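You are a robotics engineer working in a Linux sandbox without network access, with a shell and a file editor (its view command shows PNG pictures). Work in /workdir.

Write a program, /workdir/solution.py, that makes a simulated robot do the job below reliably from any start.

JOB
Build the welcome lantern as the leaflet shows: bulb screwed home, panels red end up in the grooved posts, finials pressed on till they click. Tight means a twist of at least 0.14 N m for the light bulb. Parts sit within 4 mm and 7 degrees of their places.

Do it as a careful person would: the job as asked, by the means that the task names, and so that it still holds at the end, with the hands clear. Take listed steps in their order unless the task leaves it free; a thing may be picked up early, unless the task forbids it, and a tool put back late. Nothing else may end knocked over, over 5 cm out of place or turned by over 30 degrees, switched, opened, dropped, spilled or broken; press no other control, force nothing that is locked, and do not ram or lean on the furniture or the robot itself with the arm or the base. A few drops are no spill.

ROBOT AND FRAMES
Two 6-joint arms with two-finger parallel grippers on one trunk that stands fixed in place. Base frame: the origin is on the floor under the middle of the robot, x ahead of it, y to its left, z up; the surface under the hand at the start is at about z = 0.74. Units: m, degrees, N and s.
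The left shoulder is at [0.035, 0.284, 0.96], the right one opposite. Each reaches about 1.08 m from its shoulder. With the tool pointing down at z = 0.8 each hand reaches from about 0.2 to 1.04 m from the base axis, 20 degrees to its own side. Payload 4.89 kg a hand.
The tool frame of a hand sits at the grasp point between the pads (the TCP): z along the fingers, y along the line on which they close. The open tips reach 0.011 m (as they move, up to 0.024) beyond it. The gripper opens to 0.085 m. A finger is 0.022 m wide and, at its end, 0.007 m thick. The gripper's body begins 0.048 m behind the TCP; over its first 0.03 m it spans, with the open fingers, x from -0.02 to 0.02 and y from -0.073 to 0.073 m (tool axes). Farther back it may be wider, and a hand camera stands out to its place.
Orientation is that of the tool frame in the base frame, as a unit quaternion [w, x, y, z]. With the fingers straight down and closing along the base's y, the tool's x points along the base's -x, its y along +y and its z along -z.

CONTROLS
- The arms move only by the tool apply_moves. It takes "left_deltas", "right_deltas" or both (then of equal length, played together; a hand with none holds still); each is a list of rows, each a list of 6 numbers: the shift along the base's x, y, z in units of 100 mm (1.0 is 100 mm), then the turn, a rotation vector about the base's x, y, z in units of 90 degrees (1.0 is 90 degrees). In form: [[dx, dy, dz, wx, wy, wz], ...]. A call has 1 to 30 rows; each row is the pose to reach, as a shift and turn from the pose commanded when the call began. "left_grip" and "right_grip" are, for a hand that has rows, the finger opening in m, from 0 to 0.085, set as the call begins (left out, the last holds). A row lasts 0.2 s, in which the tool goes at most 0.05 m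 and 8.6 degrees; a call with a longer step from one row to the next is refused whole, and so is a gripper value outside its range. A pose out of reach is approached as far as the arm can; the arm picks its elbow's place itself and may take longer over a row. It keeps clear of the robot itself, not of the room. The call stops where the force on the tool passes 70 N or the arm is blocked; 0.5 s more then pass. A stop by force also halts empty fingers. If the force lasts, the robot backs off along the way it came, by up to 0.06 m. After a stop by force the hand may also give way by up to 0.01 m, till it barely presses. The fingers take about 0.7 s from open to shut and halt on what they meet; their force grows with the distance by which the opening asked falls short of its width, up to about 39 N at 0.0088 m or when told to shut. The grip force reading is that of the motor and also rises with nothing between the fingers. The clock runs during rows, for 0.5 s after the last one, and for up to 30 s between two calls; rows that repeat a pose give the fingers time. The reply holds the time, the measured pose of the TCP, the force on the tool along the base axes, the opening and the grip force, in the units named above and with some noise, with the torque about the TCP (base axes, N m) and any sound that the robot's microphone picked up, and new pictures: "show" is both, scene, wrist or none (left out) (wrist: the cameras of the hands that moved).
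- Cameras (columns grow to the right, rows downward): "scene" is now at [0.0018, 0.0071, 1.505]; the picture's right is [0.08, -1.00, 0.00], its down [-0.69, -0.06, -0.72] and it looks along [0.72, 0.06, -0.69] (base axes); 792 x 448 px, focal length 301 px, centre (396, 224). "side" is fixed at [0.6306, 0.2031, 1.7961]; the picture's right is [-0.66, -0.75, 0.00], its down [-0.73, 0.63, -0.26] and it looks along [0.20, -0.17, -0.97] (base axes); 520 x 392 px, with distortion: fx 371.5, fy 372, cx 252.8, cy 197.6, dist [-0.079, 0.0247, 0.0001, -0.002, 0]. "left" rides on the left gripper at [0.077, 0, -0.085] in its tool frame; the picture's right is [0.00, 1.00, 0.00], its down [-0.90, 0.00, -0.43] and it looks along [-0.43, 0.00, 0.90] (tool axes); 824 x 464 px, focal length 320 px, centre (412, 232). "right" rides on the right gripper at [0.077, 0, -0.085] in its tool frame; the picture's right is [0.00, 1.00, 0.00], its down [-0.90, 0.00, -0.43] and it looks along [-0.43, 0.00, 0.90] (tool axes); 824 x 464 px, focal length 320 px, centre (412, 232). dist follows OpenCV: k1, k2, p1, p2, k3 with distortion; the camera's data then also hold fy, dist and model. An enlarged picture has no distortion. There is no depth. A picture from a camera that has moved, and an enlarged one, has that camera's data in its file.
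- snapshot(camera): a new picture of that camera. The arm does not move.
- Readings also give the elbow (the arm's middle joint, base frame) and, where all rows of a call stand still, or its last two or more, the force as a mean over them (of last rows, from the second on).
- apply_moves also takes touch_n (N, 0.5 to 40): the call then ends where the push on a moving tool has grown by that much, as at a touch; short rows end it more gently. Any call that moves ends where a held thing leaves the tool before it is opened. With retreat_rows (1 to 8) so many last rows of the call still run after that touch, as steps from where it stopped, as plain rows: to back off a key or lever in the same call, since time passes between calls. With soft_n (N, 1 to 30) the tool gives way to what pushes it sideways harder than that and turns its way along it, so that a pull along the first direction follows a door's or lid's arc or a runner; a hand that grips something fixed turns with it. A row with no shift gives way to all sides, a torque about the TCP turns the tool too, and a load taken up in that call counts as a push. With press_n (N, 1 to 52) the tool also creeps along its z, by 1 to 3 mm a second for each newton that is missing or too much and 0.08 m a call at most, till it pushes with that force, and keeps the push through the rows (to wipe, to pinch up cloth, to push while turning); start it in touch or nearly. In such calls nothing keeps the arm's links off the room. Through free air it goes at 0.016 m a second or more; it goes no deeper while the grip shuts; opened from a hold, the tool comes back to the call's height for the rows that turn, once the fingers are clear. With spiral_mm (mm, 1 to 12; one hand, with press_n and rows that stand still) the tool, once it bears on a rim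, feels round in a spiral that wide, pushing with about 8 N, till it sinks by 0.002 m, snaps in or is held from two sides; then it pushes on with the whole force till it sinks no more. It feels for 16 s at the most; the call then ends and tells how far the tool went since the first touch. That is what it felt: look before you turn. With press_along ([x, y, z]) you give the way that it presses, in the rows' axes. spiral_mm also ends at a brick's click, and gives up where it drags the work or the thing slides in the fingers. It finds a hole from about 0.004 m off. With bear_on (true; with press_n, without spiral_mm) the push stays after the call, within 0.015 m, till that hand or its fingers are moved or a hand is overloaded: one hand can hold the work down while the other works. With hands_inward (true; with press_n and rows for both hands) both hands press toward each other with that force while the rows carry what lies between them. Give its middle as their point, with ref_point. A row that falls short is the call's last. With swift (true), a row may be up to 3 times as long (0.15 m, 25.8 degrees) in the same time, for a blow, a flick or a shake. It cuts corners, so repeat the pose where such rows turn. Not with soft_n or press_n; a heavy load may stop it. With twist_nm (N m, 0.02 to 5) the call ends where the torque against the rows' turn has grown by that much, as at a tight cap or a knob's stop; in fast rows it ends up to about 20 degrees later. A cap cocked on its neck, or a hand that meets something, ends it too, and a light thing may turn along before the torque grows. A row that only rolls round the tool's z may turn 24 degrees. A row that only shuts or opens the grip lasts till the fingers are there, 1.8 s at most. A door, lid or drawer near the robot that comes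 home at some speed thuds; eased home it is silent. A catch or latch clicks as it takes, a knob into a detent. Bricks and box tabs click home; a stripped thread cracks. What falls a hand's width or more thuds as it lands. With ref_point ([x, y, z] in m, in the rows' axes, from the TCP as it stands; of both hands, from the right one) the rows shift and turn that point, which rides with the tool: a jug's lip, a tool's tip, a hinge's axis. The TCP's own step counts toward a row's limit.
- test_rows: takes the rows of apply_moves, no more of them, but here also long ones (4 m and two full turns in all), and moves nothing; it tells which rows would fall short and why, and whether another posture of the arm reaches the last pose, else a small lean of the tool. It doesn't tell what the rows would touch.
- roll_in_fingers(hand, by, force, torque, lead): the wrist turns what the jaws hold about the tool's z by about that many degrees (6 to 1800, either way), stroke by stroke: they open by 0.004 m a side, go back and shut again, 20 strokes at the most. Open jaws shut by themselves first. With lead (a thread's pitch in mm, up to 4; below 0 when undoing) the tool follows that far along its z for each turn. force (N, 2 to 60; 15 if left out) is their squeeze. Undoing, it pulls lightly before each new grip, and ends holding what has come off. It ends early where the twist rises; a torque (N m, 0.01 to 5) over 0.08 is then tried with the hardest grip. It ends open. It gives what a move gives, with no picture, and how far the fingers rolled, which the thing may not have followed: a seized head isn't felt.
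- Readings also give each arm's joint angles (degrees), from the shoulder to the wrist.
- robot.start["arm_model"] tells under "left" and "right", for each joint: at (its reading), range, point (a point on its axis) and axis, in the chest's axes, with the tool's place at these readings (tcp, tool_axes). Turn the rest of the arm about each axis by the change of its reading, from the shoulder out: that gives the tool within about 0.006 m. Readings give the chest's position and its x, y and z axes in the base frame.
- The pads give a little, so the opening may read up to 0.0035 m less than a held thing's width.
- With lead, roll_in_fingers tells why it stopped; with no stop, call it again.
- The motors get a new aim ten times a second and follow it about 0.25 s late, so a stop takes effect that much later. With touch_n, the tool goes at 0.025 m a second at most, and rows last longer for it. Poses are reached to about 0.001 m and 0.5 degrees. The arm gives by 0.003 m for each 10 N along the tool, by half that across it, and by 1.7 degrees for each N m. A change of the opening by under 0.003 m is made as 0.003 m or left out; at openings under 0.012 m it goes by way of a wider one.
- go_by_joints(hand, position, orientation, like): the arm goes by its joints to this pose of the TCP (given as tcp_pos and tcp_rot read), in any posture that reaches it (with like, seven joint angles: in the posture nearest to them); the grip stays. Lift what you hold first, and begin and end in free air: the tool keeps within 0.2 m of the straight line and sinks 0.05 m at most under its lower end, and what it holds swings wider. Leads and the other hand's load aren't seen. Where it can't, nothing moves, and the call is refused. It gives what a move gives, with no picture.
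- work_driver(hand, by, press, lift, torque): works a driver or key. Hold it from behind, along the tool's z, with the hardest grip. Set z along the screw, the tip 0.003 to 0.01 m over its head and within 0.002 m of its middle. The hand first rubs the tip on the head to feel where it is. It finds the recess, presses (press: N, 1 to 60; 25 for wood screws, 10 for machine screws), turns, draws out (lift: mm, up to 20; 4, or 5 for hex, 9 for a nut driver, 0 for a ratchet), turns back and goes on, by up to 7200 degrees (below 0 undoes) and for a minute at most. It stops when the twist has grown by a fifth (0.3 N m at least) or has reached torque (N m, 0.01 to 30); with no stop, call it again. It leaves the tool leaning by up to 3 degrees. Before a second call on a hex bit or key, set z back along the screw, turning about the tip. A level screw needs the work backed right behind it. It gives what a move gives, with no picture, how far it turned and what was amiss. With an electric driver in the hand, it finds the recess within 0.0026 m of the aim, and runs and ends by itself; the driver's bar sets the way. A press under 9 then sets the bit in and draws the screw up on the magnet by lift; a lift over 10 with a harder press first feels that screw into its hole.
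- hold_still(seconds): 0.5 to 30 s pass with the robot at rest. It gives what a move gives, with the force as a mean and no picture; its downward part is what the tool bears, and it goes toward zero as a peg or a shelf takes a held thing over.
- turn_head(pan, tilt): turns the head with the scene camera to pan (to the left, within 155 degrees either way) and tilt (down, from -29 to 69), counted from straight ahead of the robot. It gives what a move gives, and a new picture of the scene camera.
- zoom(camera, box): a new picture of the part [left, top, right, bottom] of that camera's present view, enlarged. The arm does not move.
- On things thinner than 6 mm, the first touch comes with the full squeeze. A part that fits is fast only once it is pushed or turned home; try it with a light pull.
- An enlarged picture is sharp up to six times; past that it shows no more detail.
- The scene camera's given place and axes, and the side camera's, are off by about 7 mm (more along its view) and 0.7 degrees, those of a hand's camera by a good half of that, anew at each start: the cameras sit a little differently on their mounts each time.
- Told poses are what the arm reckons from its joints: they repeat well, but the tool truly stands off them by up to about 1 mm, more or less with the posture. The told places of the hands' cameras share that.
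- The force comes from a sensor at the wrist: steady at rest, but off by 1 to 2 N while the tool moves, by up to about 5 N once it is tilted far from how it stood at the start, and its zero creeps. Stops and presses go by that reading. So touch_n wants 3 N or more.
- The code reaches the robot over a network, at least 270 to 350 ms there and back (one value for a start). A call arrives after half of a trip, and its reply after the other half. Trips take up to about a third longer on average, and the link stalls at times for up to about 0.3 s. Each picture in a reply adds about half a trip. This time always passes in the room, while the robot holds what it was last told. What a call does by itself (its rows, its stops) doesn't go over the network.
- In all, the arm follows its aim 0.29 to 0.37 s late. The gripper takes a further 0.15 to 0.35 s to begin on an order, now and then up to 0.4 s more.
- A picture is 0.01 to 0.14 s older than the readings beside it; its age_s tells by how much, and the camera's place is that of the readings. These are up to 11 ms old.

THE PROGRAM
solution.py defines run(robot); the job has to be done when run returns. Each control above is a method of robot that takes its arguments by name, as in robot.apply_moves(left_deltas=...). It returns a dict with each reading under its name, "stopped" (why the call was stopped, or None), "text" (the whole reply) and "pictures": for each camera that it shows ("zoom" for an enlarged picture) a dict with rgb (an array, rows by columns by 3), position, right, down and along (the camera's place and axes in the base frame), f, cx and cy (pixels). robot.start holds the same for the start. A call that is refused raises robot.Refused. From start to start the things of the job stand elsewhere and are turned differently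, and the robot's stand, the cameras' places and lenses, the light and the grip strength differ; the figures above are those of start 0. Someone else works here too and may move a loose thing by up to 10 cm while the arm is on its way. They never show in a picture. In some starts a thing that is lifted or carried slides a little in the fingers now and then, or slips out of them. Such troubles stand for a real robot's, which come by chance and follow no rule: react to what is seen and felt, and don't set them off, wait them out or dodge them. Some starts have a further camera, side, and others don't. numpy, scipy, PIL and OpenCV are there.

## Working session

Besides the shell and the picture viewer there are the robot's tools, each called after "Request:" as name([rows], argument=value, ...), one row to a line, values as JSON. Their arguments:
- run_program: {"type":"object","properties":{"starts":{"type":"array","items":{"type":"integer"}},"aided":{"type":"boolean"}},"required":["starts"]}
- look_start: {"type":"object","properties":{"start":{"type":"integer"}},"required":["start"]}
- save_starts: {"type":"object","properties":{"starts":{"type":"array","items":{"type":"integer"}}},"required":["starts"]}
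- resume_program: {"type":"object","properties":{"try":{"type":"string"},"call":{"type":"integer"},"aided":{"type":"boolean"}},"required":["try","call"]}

Start 0 reads:
t: 0.0
left_tcp_pos: [0.5817, 0.1887, 1.0476]
left_tcp_rot: [0.0, 0.0, 1.0, 0.0]
left_force: [0.0, 0.0, 0.0]
left_torque: [0.0, 0.0, 0.0]
left_width: 0.0851
left_grip_force: 0.0
left_joint angles: [10.3, 9.9, 0.0, 93.2, 103.1, 90.0, 10.3]
left_elbow: [0.1301, 0.4, 1.3792]
right_tcp_pos: [0.6268, -0.2483, 1.085]
right_tcp_rot: [0.0, 0.0, 1.0, 0.0]
right_force: [0.0, 0.0, 0.0]
right_torque: [0.0, 0.0, 0.0]
right_width: 0.0851
right_grip_force: 0.2
right_joint angles: [3.8, 11.9, 0.0, 85.2, 97.1, 90.0, 3.8]
right_elbow: [0.1469, -0.4072, 1.3759]
chest position: [0.0, 0.0001, 0.9599]
chest axes: [[1.0, 0.0, 0.0], [0.0, 1.0, 0.0], [0.0, 0.0, 1.0]]
head pan, tilt: [4.6, 43.9]
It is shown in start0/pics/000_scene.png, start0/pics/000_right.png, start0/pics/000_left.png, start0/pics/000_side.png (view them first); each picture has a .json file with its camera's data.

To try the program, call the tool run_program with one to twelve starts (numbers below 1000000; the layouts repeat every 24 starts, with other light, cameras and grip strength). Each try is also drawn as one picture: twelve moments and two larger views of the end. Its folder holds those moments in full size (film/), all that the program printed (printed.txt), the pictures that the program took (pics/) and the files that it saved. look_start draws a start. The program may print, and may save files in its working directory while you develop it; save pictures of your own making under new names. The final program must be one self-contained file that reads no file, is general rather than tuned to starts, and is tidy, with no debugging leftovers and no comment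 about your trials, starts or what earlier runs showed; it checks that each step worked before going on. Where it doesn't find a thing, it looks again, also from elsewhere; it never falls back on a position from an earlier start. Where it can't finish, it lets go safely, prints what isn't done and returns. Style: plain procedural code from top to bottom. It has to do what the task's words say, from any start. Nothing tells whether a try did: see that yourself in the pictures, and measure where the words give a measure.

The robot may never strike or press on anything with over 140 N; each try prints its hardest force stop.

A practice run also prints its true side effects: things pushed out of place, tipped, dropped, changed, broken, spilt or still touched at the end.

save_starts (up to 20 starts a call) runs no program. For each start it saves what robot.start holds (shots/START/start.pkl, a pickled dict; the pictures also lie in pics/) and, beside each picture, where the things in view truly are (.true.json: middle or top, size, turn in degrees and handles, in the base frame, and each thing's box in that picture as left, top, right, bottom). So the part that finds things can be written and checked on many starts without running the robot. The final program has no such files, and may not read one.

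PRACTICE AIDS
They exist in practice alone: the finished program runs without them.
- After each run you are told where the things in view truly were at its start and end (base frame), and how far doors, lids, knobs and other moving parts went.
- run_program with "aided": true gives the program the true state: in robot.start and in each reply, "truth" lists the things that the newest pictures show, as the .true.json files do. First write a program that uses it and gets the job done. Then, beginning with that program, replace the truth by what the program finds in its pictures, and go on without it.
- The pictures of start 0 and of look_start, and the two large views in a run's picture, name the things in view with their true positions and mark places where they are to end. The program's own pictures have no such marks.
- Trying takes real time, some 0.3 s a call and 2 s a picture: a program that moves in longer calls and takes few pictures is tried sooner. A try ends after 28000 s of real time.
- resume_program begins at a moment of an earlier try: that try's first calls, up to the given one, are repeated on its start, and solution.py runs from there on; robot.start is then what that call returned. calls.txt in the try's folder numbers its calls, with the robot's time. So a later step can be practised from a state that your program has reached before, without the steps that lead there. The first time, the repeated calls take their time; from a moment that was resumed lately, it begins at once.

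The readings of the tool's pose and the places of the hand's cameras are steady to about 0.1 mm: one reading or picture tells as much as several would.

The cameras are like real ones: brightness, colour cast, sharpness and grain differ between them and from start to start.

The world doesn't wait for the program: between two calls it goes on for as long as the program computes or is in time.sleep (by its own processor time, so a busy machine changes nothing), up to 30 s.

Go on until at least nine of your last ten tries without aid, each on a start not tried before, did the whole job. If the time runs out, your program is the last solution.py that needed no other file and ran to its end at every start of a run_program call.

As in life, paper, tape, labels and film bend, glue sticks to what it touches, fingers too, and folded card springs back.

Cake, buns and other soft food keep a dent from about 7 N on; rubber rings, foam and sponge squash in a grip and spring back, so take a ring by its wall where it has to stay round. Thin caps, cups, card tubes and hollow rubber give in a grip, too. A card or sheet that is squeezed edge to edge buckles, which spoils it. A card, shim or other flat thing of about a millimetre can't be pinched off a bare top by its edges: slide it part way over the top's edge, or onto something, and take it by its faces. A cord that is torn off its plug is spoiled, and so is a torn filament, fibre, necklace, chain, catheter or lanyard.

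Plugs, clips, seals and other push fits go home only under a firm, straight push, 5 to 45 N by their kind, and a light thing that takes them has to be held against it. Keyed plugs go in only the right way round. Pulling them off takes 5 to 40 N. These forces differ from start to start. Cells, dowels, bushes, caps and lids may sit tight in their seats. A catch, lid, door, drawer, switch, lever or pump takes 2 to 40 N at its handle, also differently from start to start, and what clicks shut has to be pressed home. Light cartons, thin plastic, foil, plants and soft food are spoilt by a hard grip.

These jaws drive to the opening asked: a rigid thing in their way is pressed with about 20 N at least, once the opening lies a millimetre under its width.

```bash
cd /workdir; ls -laR . | head -50; for f in start0/pics/*.json; do echo $f; cat $f; echo; done; nproc; free -g; python3 -V
```

```text
.:
total 16
drwxr-xr-x  4 agent agent 4096 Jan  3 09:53 .
drwxr-xr-x 22 root  root  4096 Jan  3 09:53 ..
drwxr-xr-x  2 agent agent 4096 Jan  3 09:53 pics
drwxr-xr-x  3 agent agent 4096 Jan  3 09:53 start0

./pics:
total 8
drwxr-xr-x 2 agent agent 4096 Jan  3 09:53 .
drwxr-xr-x 4 agent agent 4096 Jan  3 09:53 ..

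./start0:
total 12
drwxr-xr-x 3 agent agent 4096 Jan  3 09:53 .
drwxr-xr-x 4 agent agent 4096 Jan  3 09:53 ..
drwxr-xr-x 2 agent agent 4096 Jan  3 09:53 pics

./start0/pics:
total 1784
drwxr-xr-x 2 agent agent   4096 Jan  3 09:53 .
drwxr-xr-x 3 agent agent   4096 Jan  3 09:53 ..
-rw-r--r-- 1 agent agent    196 Jan  1  1970 000_left.json
-rw-r--r-- 1 agent agent 567682 Jan  1  1970 000_left.png
-rw-r--r-- 1 agent agent    195 Jan  1  1970 000_right.json
-rw-r--r-- 1 agent agent 434189 Jan  1  1970 000_right.png
-rw-r--r-- 1 agent agent    195 Jan  1  1970 000_scene.json
-rw-r--r-- 1 agent agent 470016 Jan  1  1970 000_scene.png
-rw-r--r-- 1 agent agent    276 Jan  1  1970 000_side.json
-rw-r--r-- 1 agent agent 322980 Jan  1  1970 000_side.png
start0/pics/000_left.json
{"position": [0.505, 0.1884, 1.1319], "right": [0.0008, 1.0, -0.0003], "down": [0.9028, -0.0007, 0.4301], "along": [0.4301, -0.0005, -0.9028], "f": 320.4, "cx": 412.0, "cy": 232.0, "age_s": 0.018}
start0/pics/000_right.json
{"position": [0.5494, -0.2489, 1.1693], "right": [0.0012, 1.0, 0.001], "down": [0.9029, -0.0015, 0.4299], "along": [0.4299, 0.0004, -0.9029], "f": 320.4, "cx": 412.0, "cy": 232.0, "age_s": 0.024}
start0/pics/000_scene.json
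{"position": [0.0018, 0.0071, 1.505], "right": [0.081, -0.9967, 0.0], "down": [-0.6906, -0.0561, -0.7211], "along": [0.7187, 0.0584, -0.6928], "f": 300.9, "cx": 396.0, "cy": 224.0, "age_s": 0.02}
start0/pics/000_side.json
{"position": [0.6306, 0.2031, 1.7961], "right": [-0.6571, -0.7538, 0.0], "down": [-0.7277, 0.6343, -0.2608], "along": [0.1966, -0.1714, -0.9654], "f": 371.5, "cx": 252.8, "cy": 197.6, "fy": 372.0, "dist": [-0.079, 0.0247, 0.0001, -0.002, 0], "model": "radial", "age_s": 0.021}
2
               total        used        free      shared  buff/cache   available
Mem:               3           0           3           0           0           3
Swap:              0           0           0
Python 3.13.15
```

View /workdir/start0/pics/000_scene.png

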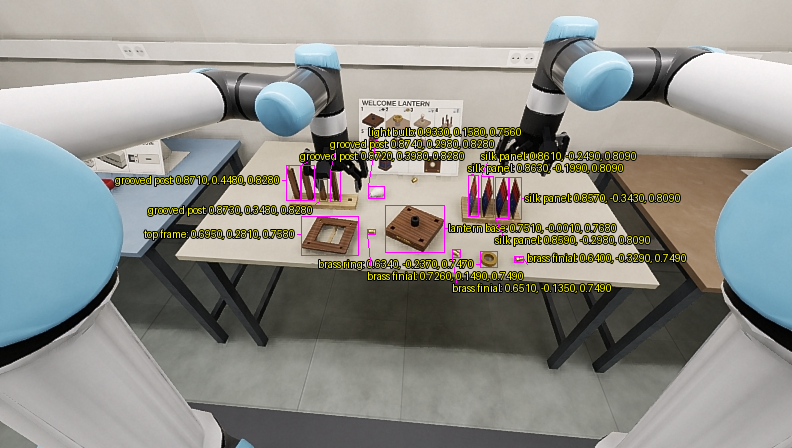

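View /workdir/start0/pics/000_right.png

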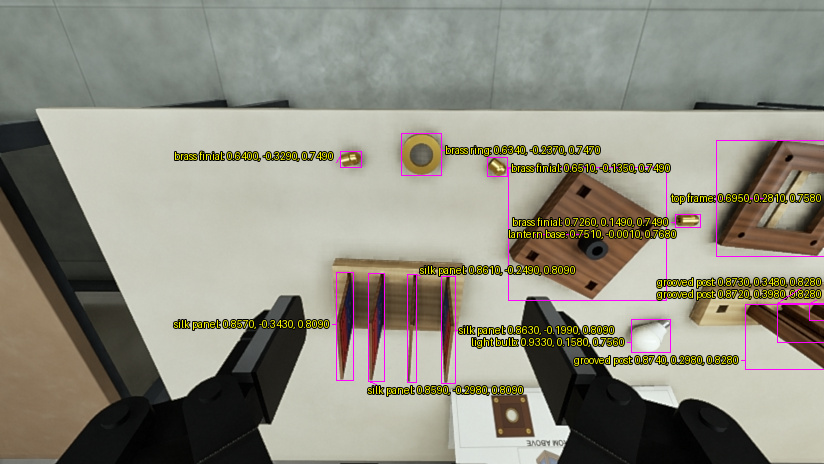

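View /workdir/start0/pics/000_left.png

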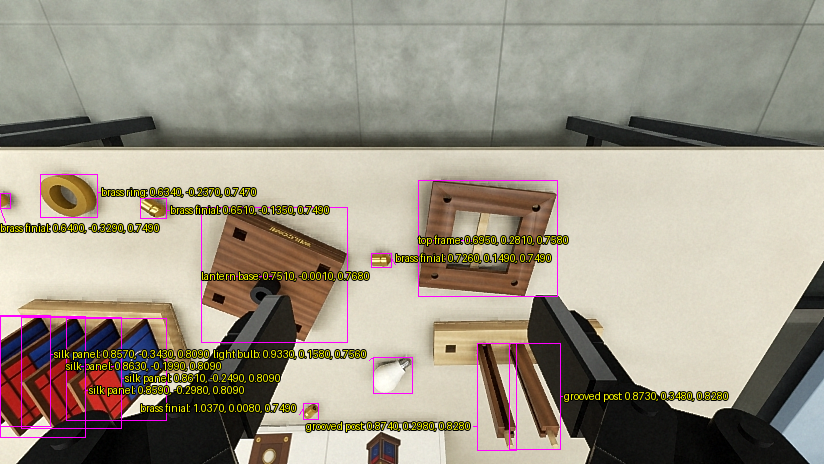

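View /workdir/start0/pics/000_side.png

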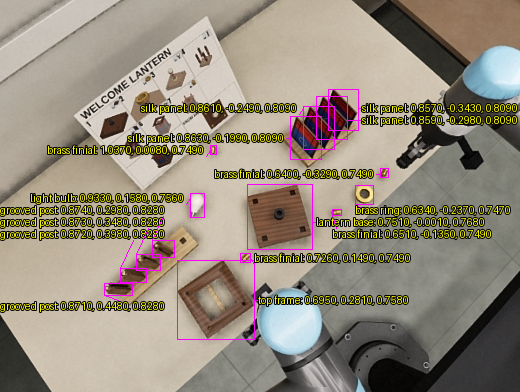

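Request:
save_starts(starts=[0,1,2,3,4,5,6,7,8,9,10,11])

```text
shots/0: start.pkl, pics/000_scene.true.json, pics/000_right.true.json, pics/000_left.true.json, pics/000_side.true.json
shots/1: start.pkl, pics/000_scene.true.json, pics/000_right.true.json, pics/000_left.true.json, pics/000_side.true.json
shots/2: start.pkl, pics/000_scene.true.json, pics/000_right.true.json, pics/000_left.true.json, pics/000_side.true.json
shots/3: start.pkl, pics/000_scene.true.json, pics/000_right.true.json, pics/000_left.true.json, pics/000_side.true.json
shots/4: start.pkl, pics/000_scene.true.json, pics/000_right.true.json, pics/000_left.true.json, pics/000_side.true.json
shots/5: start.pkl, pics/000_scene.true.json, pics/000_right.true.json, pics/000_left.true.json, pics/000_side.true.json
shots/6: start.pkl, pics/000_scene.true.json, pics/000_right.true.json, pics/000_left.true.json, pics/000_side.true.json
shots/7: start.pkl, pics/000_scene.true.json, pics/000_right.true.json, pics/000_left.true.json, pics/000_side.true.json
shots/8: start.pkl, pics/000_scene.true.json, pics/000_right.true.json, pics/000_left.true.json, pics/000_side.true.json
shots/9: start.pkl, pics/000_scene.true.json, pics/000_right.true.json, pics/000_left.true.json, pics/000_side.true.json
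shots/10: start.pkl, pics/000_scene.true.json, pics/000_right.true.json, pics/000_left.true.json, pics/000_side.true.json
shots/11: start.pkl, pics/000_scene.true.json, pics/000_right.true.json, pics/000_left.true.json, pics/000_side.true.json
```

```bash
cd /workdir; cat > solution.py <<'EOF'
import numpy as np, pickle
def run(robot):
    s = robot.start
    print(s.keys())
    print(s['text'])
    print(s['arm_model'])
    print(s.get('truth'))
    r = robot.zoom(camera='scene', box=[350, 92, 470, 182])
    print(r['text'])
    r = robot.zoom(camera='scene', box=[355, 95, 415, 140])
    r = robot.zoom(camera='scene', box=[405, 95, 465, 140])
    r = robot.zoom(camera='scene', box=[355, 135, 415, 180])
    r = robot.zoom(camera='scene', box=[405, 135, 465, 180])
    r = robot.zoom(camera='side', box=[70, 10, 260, 195])
    r = robot.zoom(camera='scene', box=[270, 150, 400, 260])
    r = robot.zoom(camera='scene', box=[380, 160, 540, 275])
EOF
```

```text
(no output)
```

Request:
run_program(starts=[0], aided=true)

```text
start 0: the program ran to its end; ended at 4 s after 8 calls; force stops 0; side effects: none; picture: runs/002_start0/film.png
truly, at the start (base frame, m): lantern base middle [0.751, -0.001, 0.768], turned -118.0 degrees; brass ring middle [0.634, -0.237, 0.747], turned -141.0 degrees; grooved post middle [0.871, 0.448, 0.828], turned -89.0 degrees; silk panel middle [0.863, -0.199, 0.809], turned -2.0 degrees; grooved post middle [0.872, 0.398, 0.828], turned 1.0 degrees; silk panel middle [0.861, -0.249, 0.809], turned -2.0 degrees; grooved post middle [0.873, 0.348, 0.828], turned -89.0 degrees; silk panel middle [0.859, -0.298, 0.809], turned -2.0 degrees; grooved post middle [0.874, 0.298, 0.828], turned 91.0 degrees; silk panel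 middle [0.857, -0.343, 0.809], turned -2.0 degrees; top frame middle [0.695, 0.281, 0.758], turned -96.0 degrees; light bulb middle [0.933, 0.158, 0.756], turned 88.0 degrees; brass finial middle [0.726, 0.149, 0.749], turned -85.0 degrees; brass finial middle [1.037, 0.008, 0.749], turned 134.0 degrees; brass finial middle [0.651, -0.135, 0.749], turned -126.0 degrees; brass finial middle [0.64, -0.329, 0.749], turned -75.0 degrees
truly, at the end (base frame, m): lantern base middle [0.751, -0.001, 0.768], turned -118.0 degrees; brass ring middle [0.634, -0.237, 0.747], turned -141.0 degrees; grooved post middle [0.871, 0.448, 0.828], turned -89.0 degrees; silk panel middle [0.863, -0.199, 0.809], turned -2.0 degrees; grooved post middle [0.872, 0.398, 0.828], turned 1.0 degrees; silk panel middle [0.861, -0.249, 0.809], turned -2.0 degrees; grooved post middle [0.873, 0.348, 0.828], turned -89.0 degrees; silk panel middle [0.859, -0.298, 0.809], turned -2.0 degrees; grooved post middle [0.874, 0.298, 0.828], turned 91.0 degrees; silk panel middle [0.857, -0.343, 0.809], turned -2.0 degrees; top frame middle [0.695, 0.281, 0.758], turned -96.0 degrees; light bulb middle [0.933, 0.158, 0.756], turned 88.0 degrees; brass finial middle [0.726, 0.149, 0.749], turned -85.0 degrees; brass finial middle [1.037, 0.008, 0.749], turned 134.0 degrees; brass finial middle [0.651, -0.135, 0.749], turned -126.0 degrees; brass finial middle [0.64, -0.329, 0.749], turned -75.0 degrees
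, False, False, False, False, False], 'tcp': [0.6268, -0.2484, 0.1249], 'tool_axes': [[-1.0, 0.0004, 0.0003], [0.0004, 1.0, 0.0005], [-0.0003, 0.0005, -1.0]]}}
[{'name': 'lantern base', 'centre': [0.751, -0.001, 0.768], 'size': [0.15, 0.15, 0.056], 'yaw': -118.0, 'tilt': 0, 'foot_top_z': [0.74, 0.796]}, {'name': 'brass ring', 'centre': [0.634, -0.237, 0.747], 'size': [0.048, 0.048, 0.014], 'yaw': -141.0, 'tilt': 0, 'foot_top_z': [0.74, 0.754]}, {'name': 'grooved post', 'centre': [0.871, 0.448, 0.828], 'size': [0.02, 0.02, 0.162], 'yaw': -89.0, 'tilt': 0, 'foot_top_z': [0.747, 0.909]}, {'name': 'silk panel', 'centre': [0.863, -0.199, 0.809], 'size': [0.098, 0.004, 0.128], 'yaw': -2.0, 'tilt': 2, 'foot_top_z': [0.745, 0.873]}, {'name': 'grooved post', 'centre': [0.872, 0.398, 0.828], 'size': [0.02, 0.02, 0.162], 'yaw': 1.0, 'tilt': 0, 'foot_top_z': [0.747, 0.909]}, {'name': 'silk panel', 'centre': [0.861, -0.249, 0.809], 'size': [0.098, 0.004, 0.128], 'yaw': -2.0, 'tilt': 2, 'foot_top_z': [0.745, 0.873]}, {'name': 'grooved post', 'centre': [0.873, 0.348, 0.828], 'size': [0.02, 0.02, 0.162], 'yaw': -89.0, 'tilt': 0, 'foot_top_z': [0.747, 0.909]}, {'name': 'silk panel', 'centre': [0.859, -0.298, 0.809], 'size': [0.098, 0.004, 0.128], 'yaw': -2.0, 'tilt': 2, 'foot_top_z': [0.745, 0.873]}, {'name': 'grooved post', 'centre': [0.874, 0.298, 0.828], 'size': [0.02, 0.02, 0.162], 'yaw': 91.0, 'tilt': 0, 'foot_top_z': [0.747, 0.909]}, {'name': 'silk panel', 'centre': [0.857, -0.343, 0.809], 'size': [0.098, 0.004, 0.128], 'yaw': -2.0, 'tilt': 2, 'foot_top_z': [0.745, 0.873]}, {'name': 'top frame', 'centre': [0.695, 0.281, 0.758], 'size': [0.15, 0.15, 0.008], 'yaw': -96.0, 'tilt': 0, 'foot_top_z': [0.754, 0.762]}, {'name': 'light bulb', 'centre': [0.933, 0.158, 0.756], 'size': [0.041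, 0.041, 0.069], 'yaw': 88.0, 'tilt': 72, 'foot_top_z': [0.723, 0.79]}, {'name': 'brass finial', 'centre': [0.726, 0.149, 0.749], 'size': [0.019, 0.019, 0.025], 'yaw': -85.0, 'tilt': 84, 'foot_top_z': [0.738, 0.76]}, {'name': 'brass finial', 'centre': [1.037, 0.008, 0.749], 'size': [0.019, 0.019, 0.025], 'yaw': 134.0, 'tilt': 84, 'foot_top_z': [0.738, 0.76]}, {'name': 'brass finial', 'centre': [0.651, -0.135, 0.749], 'size': [0.019, 0.019, 0.025], 'yaw': -126.0, 'tilt': 84, 'foot_top_z': [0.738, 0.76]}, {'name': 'brass finial', 'centre': [0.64, -0.329, 0.749], 'size': [0.019, 0.019, 0.025], 'yaw': -75.0, 'tilt': 84, 'foot_top_z': [0.738, 0.76]}]
4.98 times; it has an f, cx and cy of its own
```

```bash
cd /workdir; ls -R runs/002_start0; cat runs/002_start0/printed.txt | head -c 6000; cat runs/002_start0/calls.txt; cat shots/0/pics/000_scene.true.json | head -c 1500
```

```text
runs/002_start0:
calls.txt
film
film.png
pics
printed.txt
solution.py

runs/002_start0/film:
00_0s.png
01_0s.png
02_0s.png
03_0s.png
04_0s.png
05_0s.png
06_4s.png
07_4s.png
08_4s.png
09_4s.png
10_4s.png
11_4s.png

runs/002_start0/pics:
000_left.json
000_left.png
000_right.json
000_right.png
000_scene.json
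000_scene.png
000_side.json
000_side.png
001_zoom.json
001_zoom.png
002_zoom.json
002_zoom.png
003_zoom.json
003_zoom.png
004_zoom.json
004_zoom.png
005_zoom.json
005_zoom.png
006_zoom.json
006_zoom.png
007_zoom.json
007_zoom.png
008_zoom.json
008_zoom.png
dict_keys(['stopped', 'text', 't', 'left_tcp_pos', 'left_tcp_rot', 'left_force', 'left_torque', 'left_width', 'left_grip_force', 'left_joint angles', 'left_elbow', 'right_tcp_pos', 'right_tcp_rot', 'right_force', 'right_torque', 'right_width', 'right_grip_force', 'right_joint angles', 'right_elbow', 'chest position', 'chest axes', 'head pan, tilt', 'truth', 'pictures', 'arm_model'])
t: 0.0
left_tcp_pos: [0.5817, 0.1887, 1.0476]
left_tcp_rot: [0.0, 0.0, 1.0, 0.0]
left_force: [0.0, 0.0, 0.0]
left_torque: [0.0, 0.0, 0.0]
left_width: 0.0851
left_grip_force: 0.0
left_joint angles: [10.3, 9.9, 0.0, 93.2, 103.1, 90.0, 10.3]
left_elbow: [0.1301, 0.4, 1.3792]
right_tcp_pos: [0.6268, -0.2483, 1.085]
right_tcp_rot: [0.0, 0.0, 1.0, 0.0]
right_force: [0.0, 0.0, 0.0]
right_torque: [0.0, 0.0, 0.0]
right_width: 0.0851
right_grip_force: 0.2
right_joint angles: [3.8, 11.9, 0.0, 85.2, 97.1, 90.0, 3.8]
right_elbow: [0.1469, -0.4072, 1.3759]
chest position: [0.0, 0.0001, 0.9599]
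chest axes: [[1.0, 0.0, 0.0], [0.0, 1.0, 0.0], [0.0, 0.0, 1.0]]
head pan, tilt: [4.6, 43.9]
{'left': {'at': [10.34, 9.88, 0.0, 93.23, 103.12, 89.99, 10.34], 'range': [[-170.0, 170.0], [-95.0, 112.0], [0.0, 0.0], [2.0, 164.0], [-66.0, 273.0], [-170.0, 170.0], [-175.0, 175.0]], 'point': [[0.06, 0.42, 0.0], [0.0352, 0.2842, 0.0], [0.0352, 0.2842, 0.0], [0.1305, 0.4, 0.4187], [0.5061, 0.3315, 0.3297], [0.4833, 0.2065, 0.3297], [0.5816, 0.1886, 0.2297]], 'axis': [[0.0, 0.0, -1.0], [0.1795, 0.9838, 0.0], [0.0, 0.0, 0.0], [0.1795, 0.9838, 0.0], [-0.1795, -0.9838, 0.0], [0.9838, -0.1795, 0.0], [0.0, 0.0003, 1.0]], 'slides': [False, False, False, False, False, False, False], 'tcp': [0.5816, 0.1885, 0.0877], 'tool_axes': [[-1.0, 0.0, 0.0], [0.0, 1.0, -0.0003], [0.0, -0.0003, -1.0]]}, 'right': {'at': [3.75, 11.95, 0.0, 85.21, 97.14, 89.97, 3.78], 'range': [[-170.0, 170.0], [-95.0, 112.0], [0.0, 0.0], [2.0, 164.0], [-66.0, 273.0], [-170.0, 170.0], [-175.0, 175.0]], 'point': [[0.06, -0.42, 0.0], [0.051, -0.2823, 0.0], [0.051, -0.2823, 0.0], [0.1473, -0.4073, 0.4158], [0.5354, -0.3818, 0.367], [0.5271, -0.2551, 0.367], [0.6269, -0.2485, 0.2669]], 'axis': [[0.0, 0.0, 1.0], [-0.0655, 0.9979, 0.0], [0.0, 0.0, 0.0], [-0.0655, 0.9979, 0.0], [0.0655, -0.9979, 0.0], [-0.9979, -0.0655, 0.0002], [-0.0003, 0.0005, -1.0]], 'slides': [False, False, False, False, False, False, False], 'tcp': [0.6268, -0.2484, 0.1249], 'tool_axes': [[-1.0, 0.0004, 0.0003], [0.0004, 1.0, 0.0005], [-0.0003, 0.0005, -1.0]]}}
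[{'name': 'lantern base', 'centre': [0.751, -0.001, 0.768], 'size': [0.15, 0.15, 0.056], 'yaw': -118.0, 'tilt': 0, 'foot_top_z': [0.74, 0.796]}, {'name': 'brass ring', 'centre': [0.634, -0.237, 0.747], 'size': [0.048, 0.048, 0.014], 'yaw': -141.0, 'tilt': 0, 'foot_top_z': [0.74, 0.754]}, {'name': 'grooved post', 'centre': [0.871, 0.448, 0.828], 'size': [0.02, 0.02, 0.162], 'yaw': -89.0, 'tilt': 0, 'foot_top_z': [0.747, 0.909]}, {'name': 'silk panel', 'centre': [0.863, -0.199, 0.809], 'size': [0.098, 0.004, 0.128], 'yaw': -2.0, 'tilt': 2, 'foot_top_z': [0.745, 0.873]}, {'name': 'grooved post', 'centre': [0.872, 0.398, 0.828], 'size': [0.02, 0.02, 0.162], 'yaw': 1.0, 'tilt': 0, 'foot_top_z': [0.747, 0.909]}, {'name': 'silk panel', 'centre': [0.861, -0.249, 0.809], 'size': [0.098, 0.004, 0.128], 'yaw': -2.0, 'tilt': 2, 'foot_top_z': [0.745, 0.873]}, {'name': 'grooved post', 'centre': [0.873, 0.348, 0.828], 'size': [0.02, 0.02, 0.162], 'yaw': -89.0, 'tilt': 0, 'foot_top_z': [0.747, 0.909]}, {'name': 'silk panel', 'centre': [0.859, -0.298, 0.809], 'size': [0.098, 0.004, 0.128], 'yaw': -2.0, 'tilt': 2, 'foot_top_z': [0.745, 0.873]}, {'name': 'grooved post', 'centre': [0.874, 0.298, 0.828], 'size': [0.02, 0.02, 0.162], 'yaw': 91.0, 'tilt': 0, 'foot_top_z': [0.747, 0.909]}, {'name': 'silk panel', 'centre': [0.857, -0.343, 0.809], 'size': [0.098, 0.004, 0.128], 'yaw': -2.0, 'tilt': 2, 'foot_top_z': [0.745, 0.873]}, {'name': 'top frame', 'centre': [0.695, 0.281, 0.758], 'size': [0.15, 0.15, 0.008], 'yaw': -96.0, 'tilt': 0, 'foot_top_z': [0.754, 0.762]}, {'name': 'light bulb', 'centre': [0.933, 0.158, 0.756], 'size': [0.041, 0.041, 0.069], 'yaw': 88.0, 'tilt': 72, 'foot_top_z': [0.723, 0.79]}, {'name': 'brass finial', 'centre': [0.726, 0.149, 0.749], 'size': [0.019, 0.019, 0.025],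 'yaw': -85.0, 'tilt': 84, 'foot_top_z': [0.738, 0.76]}, {'name': 'brass finial', 'centre': [1.037, 0.008, 0.749], 'size': [0.019, 0.019, 0.025], 'yaw': 134.0, 'tilt': 84, 'foot_top_z': [0.738, 0.76]}, {'name': 'brass finial', 'centre': [0.651, -0.135, 0.749], 'size': [0.019, 0.019, 0.025], 'yaw': -126.0, 'tilt': 84, 'foot_top_z': [0.738, 0.76]}, {'name': 'brass finial', 'centre': [0.64, -0.329, 0.749], 'size': [0.019, 0.019, 0.025], 'yaw': -75.0, 'tilt': 84, 'foot_top_z': [0.738, 0.76]}]
4.98 times; it has an f, cx and cy of its own
1 0.2 s zoom
2 0.7 s zoom
3 1.1 s zoom
4 1.6 s zoom
5 2.0 s zoom
6 2.5 s zoom
7 2.9 s zoom
8 3.4 s zoom
{"time_s": 0.0, "things": [{"name": "lantern base", "centre": [0.751, -0.001, 0.768], "size": [0.15, 0.15, 0.056], "yaw": -118.0, "tilt": 0, "foot_top_z": [0.74, 0.796], "box": [385, 205, 444, 252]}, {"name": "brass ring", "centre": [0.634, -0.237, 0.747], "size": [0.048, 0.048, 0.014], "yaw": -141.0, "tilt": 0, "foot_top_z": [0.74, 0.754], "box": [480, 251, 497, 267]}, {"name": "grooved post", "centre": [0.871, 0.448, 0.828], "size": [0.02, 0.02, 0.162], "yaw": -89.0, "tilt": 0, "foot_top_z": [0.747, 0.909], "box": [286, 165, 301, 200]}, {"name": "silk panel", "centre": [0.863, -0.199, 0.809], "size": [0.098, 0.004, 0.128], "yaw": -2.0, "tilt": 2, "foot_top_z": [0.745, 0.873], "box": [468, 175, 478, 216]}, {"name": "grooved post", "centre": [0.872, 0.398, 0.828], "size": [0.02, 0.02, 0.162], "yaw": 1.0, "tilt": 0, "foot_top_z": [0.747, 0.909], "box": [300, 165, 314, 200]}, {"name": "silk panel", "centre": [0.861, -0.249, 0.809], "size": [0.098, 0.004, 0.128], "yaw": -2.0, "tilt": 2, "foot_top_z": [0.745, 0.873], "box": [481, 176, 493, 217]}, {"name": "grooved post", "centre": [0.873, 0.348, 0.828], "size": [0.02, 0.02, 0.162], "yaw": -89.0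, "tilt": 0, "foot_top_z": [0.747, 0.909], "box": [319, 179, 327, 201]}, {"name": "silk panel", "centre": [0.859, -0.298, 0.809], "size": [0.098, 0.004, 0.128], "yaw": -2.0, "tilt": 2, "foot_top_z": [0.745, 0.873], "box": [495, 177, 509, 218]}, {"name": "grooved post", "centre": [0.874, 0.298, 0.828], "size": [0.02, 0.02, 0.162], "yaw": 91.
```

View /workdir/runs/002_start0/pics/001_zoom.png

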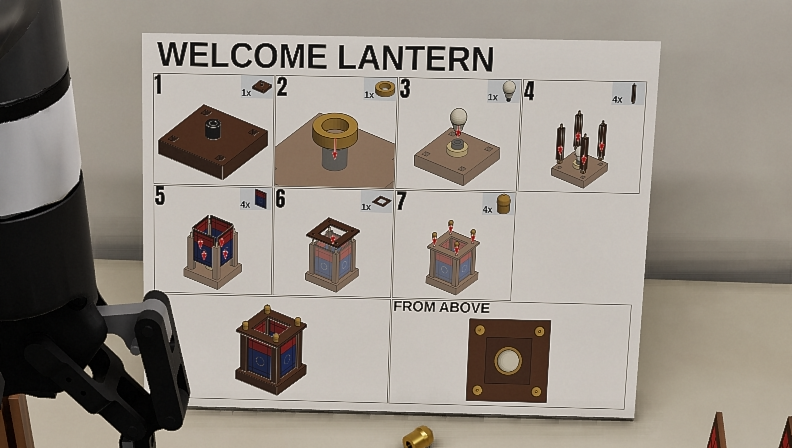

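View /workdir/runs/002_start0/pics/006_zoom.png

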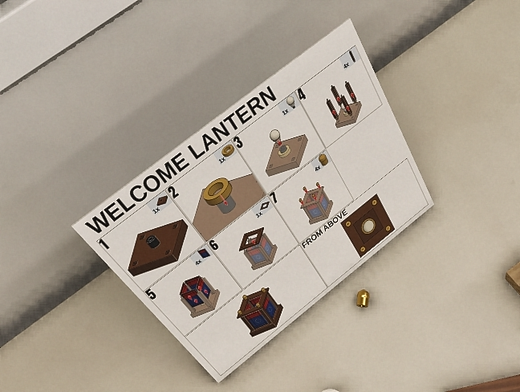

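View /workdir/runs/002_start0/film.png

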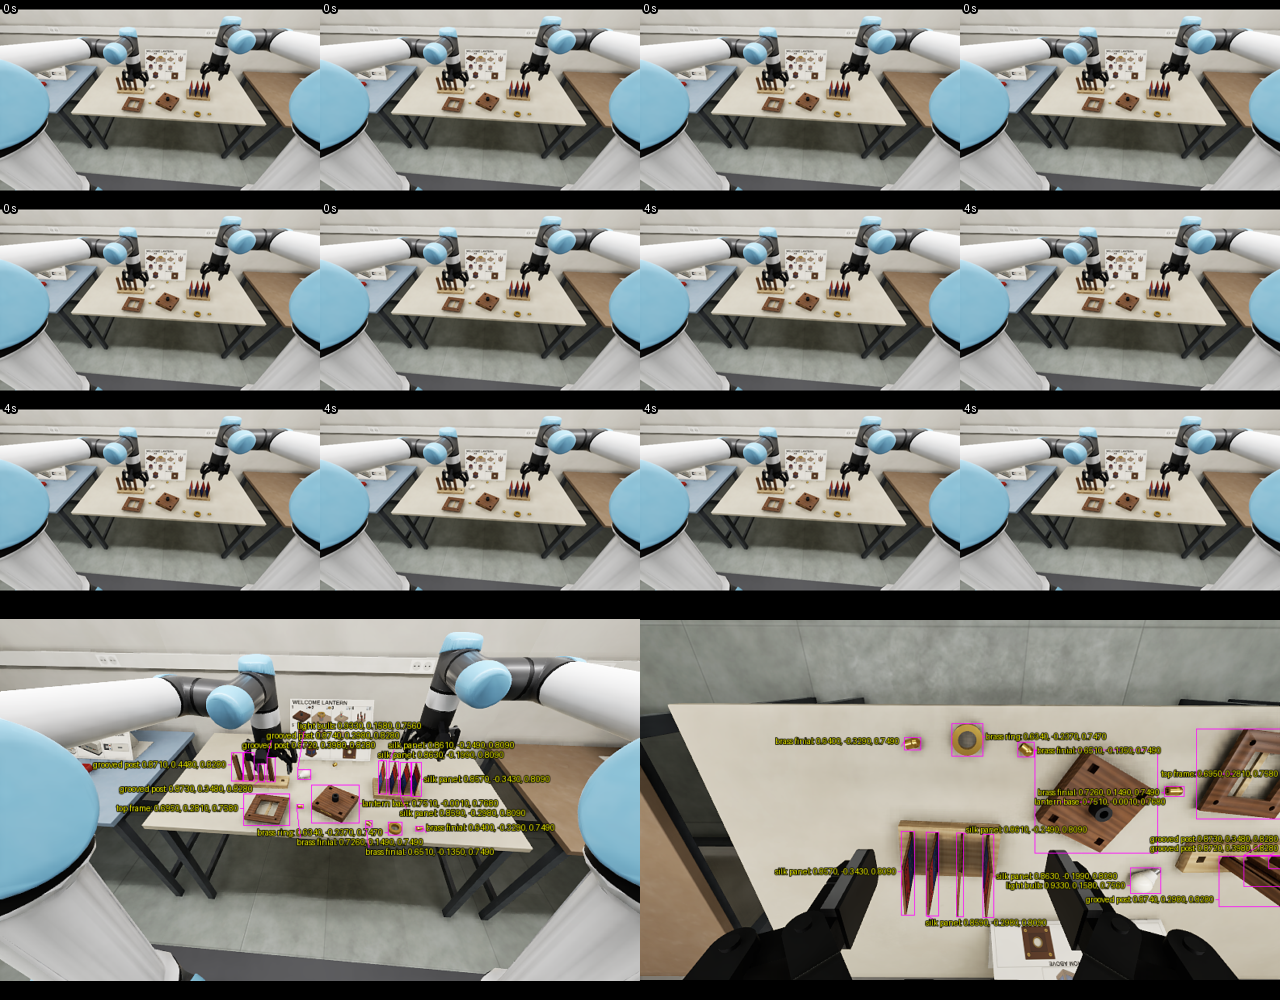

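```bash
cd /workdir; cat > tools.py <<'EOF'
import cv2, numpy as np, json, glob, pickle
def montage(files, out, cols=2, scale=1.0):
    ims=[cv2.imread(f) if isinstance(f,str) else f for f in files]
    h=max(i.shape[0] for i in ims); w=max(i.shape[1] for i in ims)
    rows=(len(ims)+cols-1)//cols
    M=np.zeros((rows*h,cols*w,3),np.uint8)
    for k,i in enumerate(ims):
        M[(k//cols)*h:(k//cols)*h+i.shape[0],(k%cols)*w:(k%cols)*w+i.shape[1]]=i
    if scale!=1: M=cv2.resize(M,None,fx=scale,fy=scale,interpolation=cv2.INTER_AREA if scale<1 else cv2.INTER_CUBIC)
    cv2.imwrite(out,M)
EOF
python3 -c "
from tools import *
montage(['runs/002_start0/pics/00%d_zoom.png'%i for i in (2,3,4,5)],'pics/a.png')
montage(['runs/002_start0/pics/00%d_zoom.png'%i for i in (7,8)],'pics/b.png')
montage([cv2.imread('shots/%d/pics/000_scene.png'%i)[60:330,150:680] for i in range(12)],'pics/c.png',cols=3)
"
python3 - <<'EOF'
import pickle,json,glob
for s in range(12):
    d=pickle.load(open(f'/workdir/shots/{s}/start.pkl','rb'))
    print(s, list(d['pictures'].keys()), d['left_tcp_pos'], d['right_tcp_pos'], d['chest position'], d['head pan, tilt'], [ (k,p['rgb'].shape,p['f']) for k,p in d['pictures'].items()])
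EOF
```

```text
0 ['scene', 'right', 'left', 'side'] [0.5817, 0.1887, 1.0476] [0.6268, -0.2483, 1.085] [0.0, 0.0001, 0.9599] [4.6, 43.9] [('scene', (448, 792, 3), 300.9), ('right', (464, 824, 3), 320.4), ('left', (464, 824, 3), 320.4), ('side', (392, 520, 3), 371.5)]
1 ['scene', 'right', 'left', 'side'] [0.5443, 0.1333, 1.0318] [0.536, -0.342, 1.0656] [0.0001, 0.0002, 0.9597] [-2.2, 43.3] [('scene', (448, 792, 3), 304.4), ('right', (464, 824, 3), 320.4), ('left', (464, 824, 3), 320.4), ('side', (392, 520, 3), 433.2)]
2 ['scene', 'right', 'left', 'side'] [0.5214, 0.2066, 1.0509] [0.597, -0.269, 1.0164] [-0.0, -0.0001, 0.9602] [7.1, 37.2] [('scene', (448, 792, 3), 328.3), ('right', (464, 824, 3), 320.4), ('left', (464, 824, 3), 320.4), ('side', (392, 520, 3), 371.3)]
3 ['scene', 'right', 'left', 'side'] [0.5342, 0.1683, 1.0411] [0.5006, -0.251, 1.0618] [-0.0, 0.0001, 0.9598] [-1.2, 42.2] [('scene', (448, 792, 3), 352.3), ('right', (464, 824, 3), 320.4), ('left', (464, 824, 3), 320.4), ('side', (392, 520, 3), 429.1)]
4 ['scene', 'right', 'left', 'side'] [0.6002, 0.0892, 1.0627] [0.5258, -0.3713, 1.0646] [0.0, -0.0001, 0.9599] [-9.6, 45.1] [('scene', (448, 792, 3), 339.4), ('right', (464, 824, 3), 320.4), ('left', (464, 824, 3), 320.4), ('side', (392, 520, 3), 356.0)]
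5 ['scene', 'right', 'left', 'side'] [0.5142, 0.223, 1.0419] [0.5284, -0.1859, 1.0826] [0.0002, 0.0, 0.96] [3.9, 42.4] [('scene', (448, 792, 3), 301.7), ('right', (464, 824, 3), 320.4), ('left', (464, 824, 3), 320.4), ('side', (392, 520, 3), 493.7)]
6 ['scene', 'right', 'left', 'side'] [0.4103, 0.5826, 0.9893] [0.5696, -0.3041, 0.9939] [0.0, 0.0, 0.96] [1.5, 43.0] [('scene', (448, 792, 3), 325.0), ('right', (464, 824, 3), 320.4), ('left', (464, 824, 3), 320.4), ('side', (392, 520, 3), 473.1)]
7 ['scene', 'right', 'left', 'side'] [0.5538, 0.0882, 1.0072] [0.5134, -0.3021, 1.0162] [0.0001, 0.0002, 0.9602] [-1.6, 42.3] [('scene', (448, 792, 3), 325.1), ('right', (464, 824, 3), 320.4), ('left', (464, 824, 3), 320.4), ('side', (392, 520, 3), 424.9)]
8 ['scene', 'right', 'left', 'side'] [0.5367, 0.164, 1.0872] [0.5636, -0.3508, 1.0854] [0.0002, 0.0001, 0.96] [4.5, 42.1] [('scene', (448, 792, 3), 311.5), ('right', (464, 824, 3), 320.4), ('left', (464, 824, 3), 320.4), ('side', (392, 520, 3), 395.9)]
9 ['scene', 'right', 'left', 'side'] [0.6134, 0.1618, 1.0857] [0.5045, -0.3638, 1.0946] [0.0001, -0.0001, 0.96] [-0.8, 42.8] [('scene', (448, 792, 3), 331.8), ('right', (464, 824, 3), 320.4), ('left', (464, 824, 3), 320.4), ('side', (392, 520, 3), 450.4)]
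10 ['scene', 'right', 'left', 'side'] [0.5832, 0.1855, 1.0743] [0.4987, -0.3938, 1.0605] [-0.0001, -0.0001, 0.96] [-6.1, 42.9] [('scene', (448, 792, 3), 329.0), ('right', (464, 824, 3), 320.4), ('left', (464, 824, 3), 320.4), ('side', (392, 520, 3), 420.1)]
11 ['scene', 'right', 'left', 'side'] [0.5841, 0.1979, 1.036] [0.6454, -0.2466, 1.0856] [-0.0001, -0.0001, 0.9601] [11.2, 42.4] [('scene', (448, 792, 3), 362.7), ('right', (464, 824, 3), 320.4), ('left', (464, 824, 3), 320.4), ('side', (392, 520, 3), 370.6)]
```

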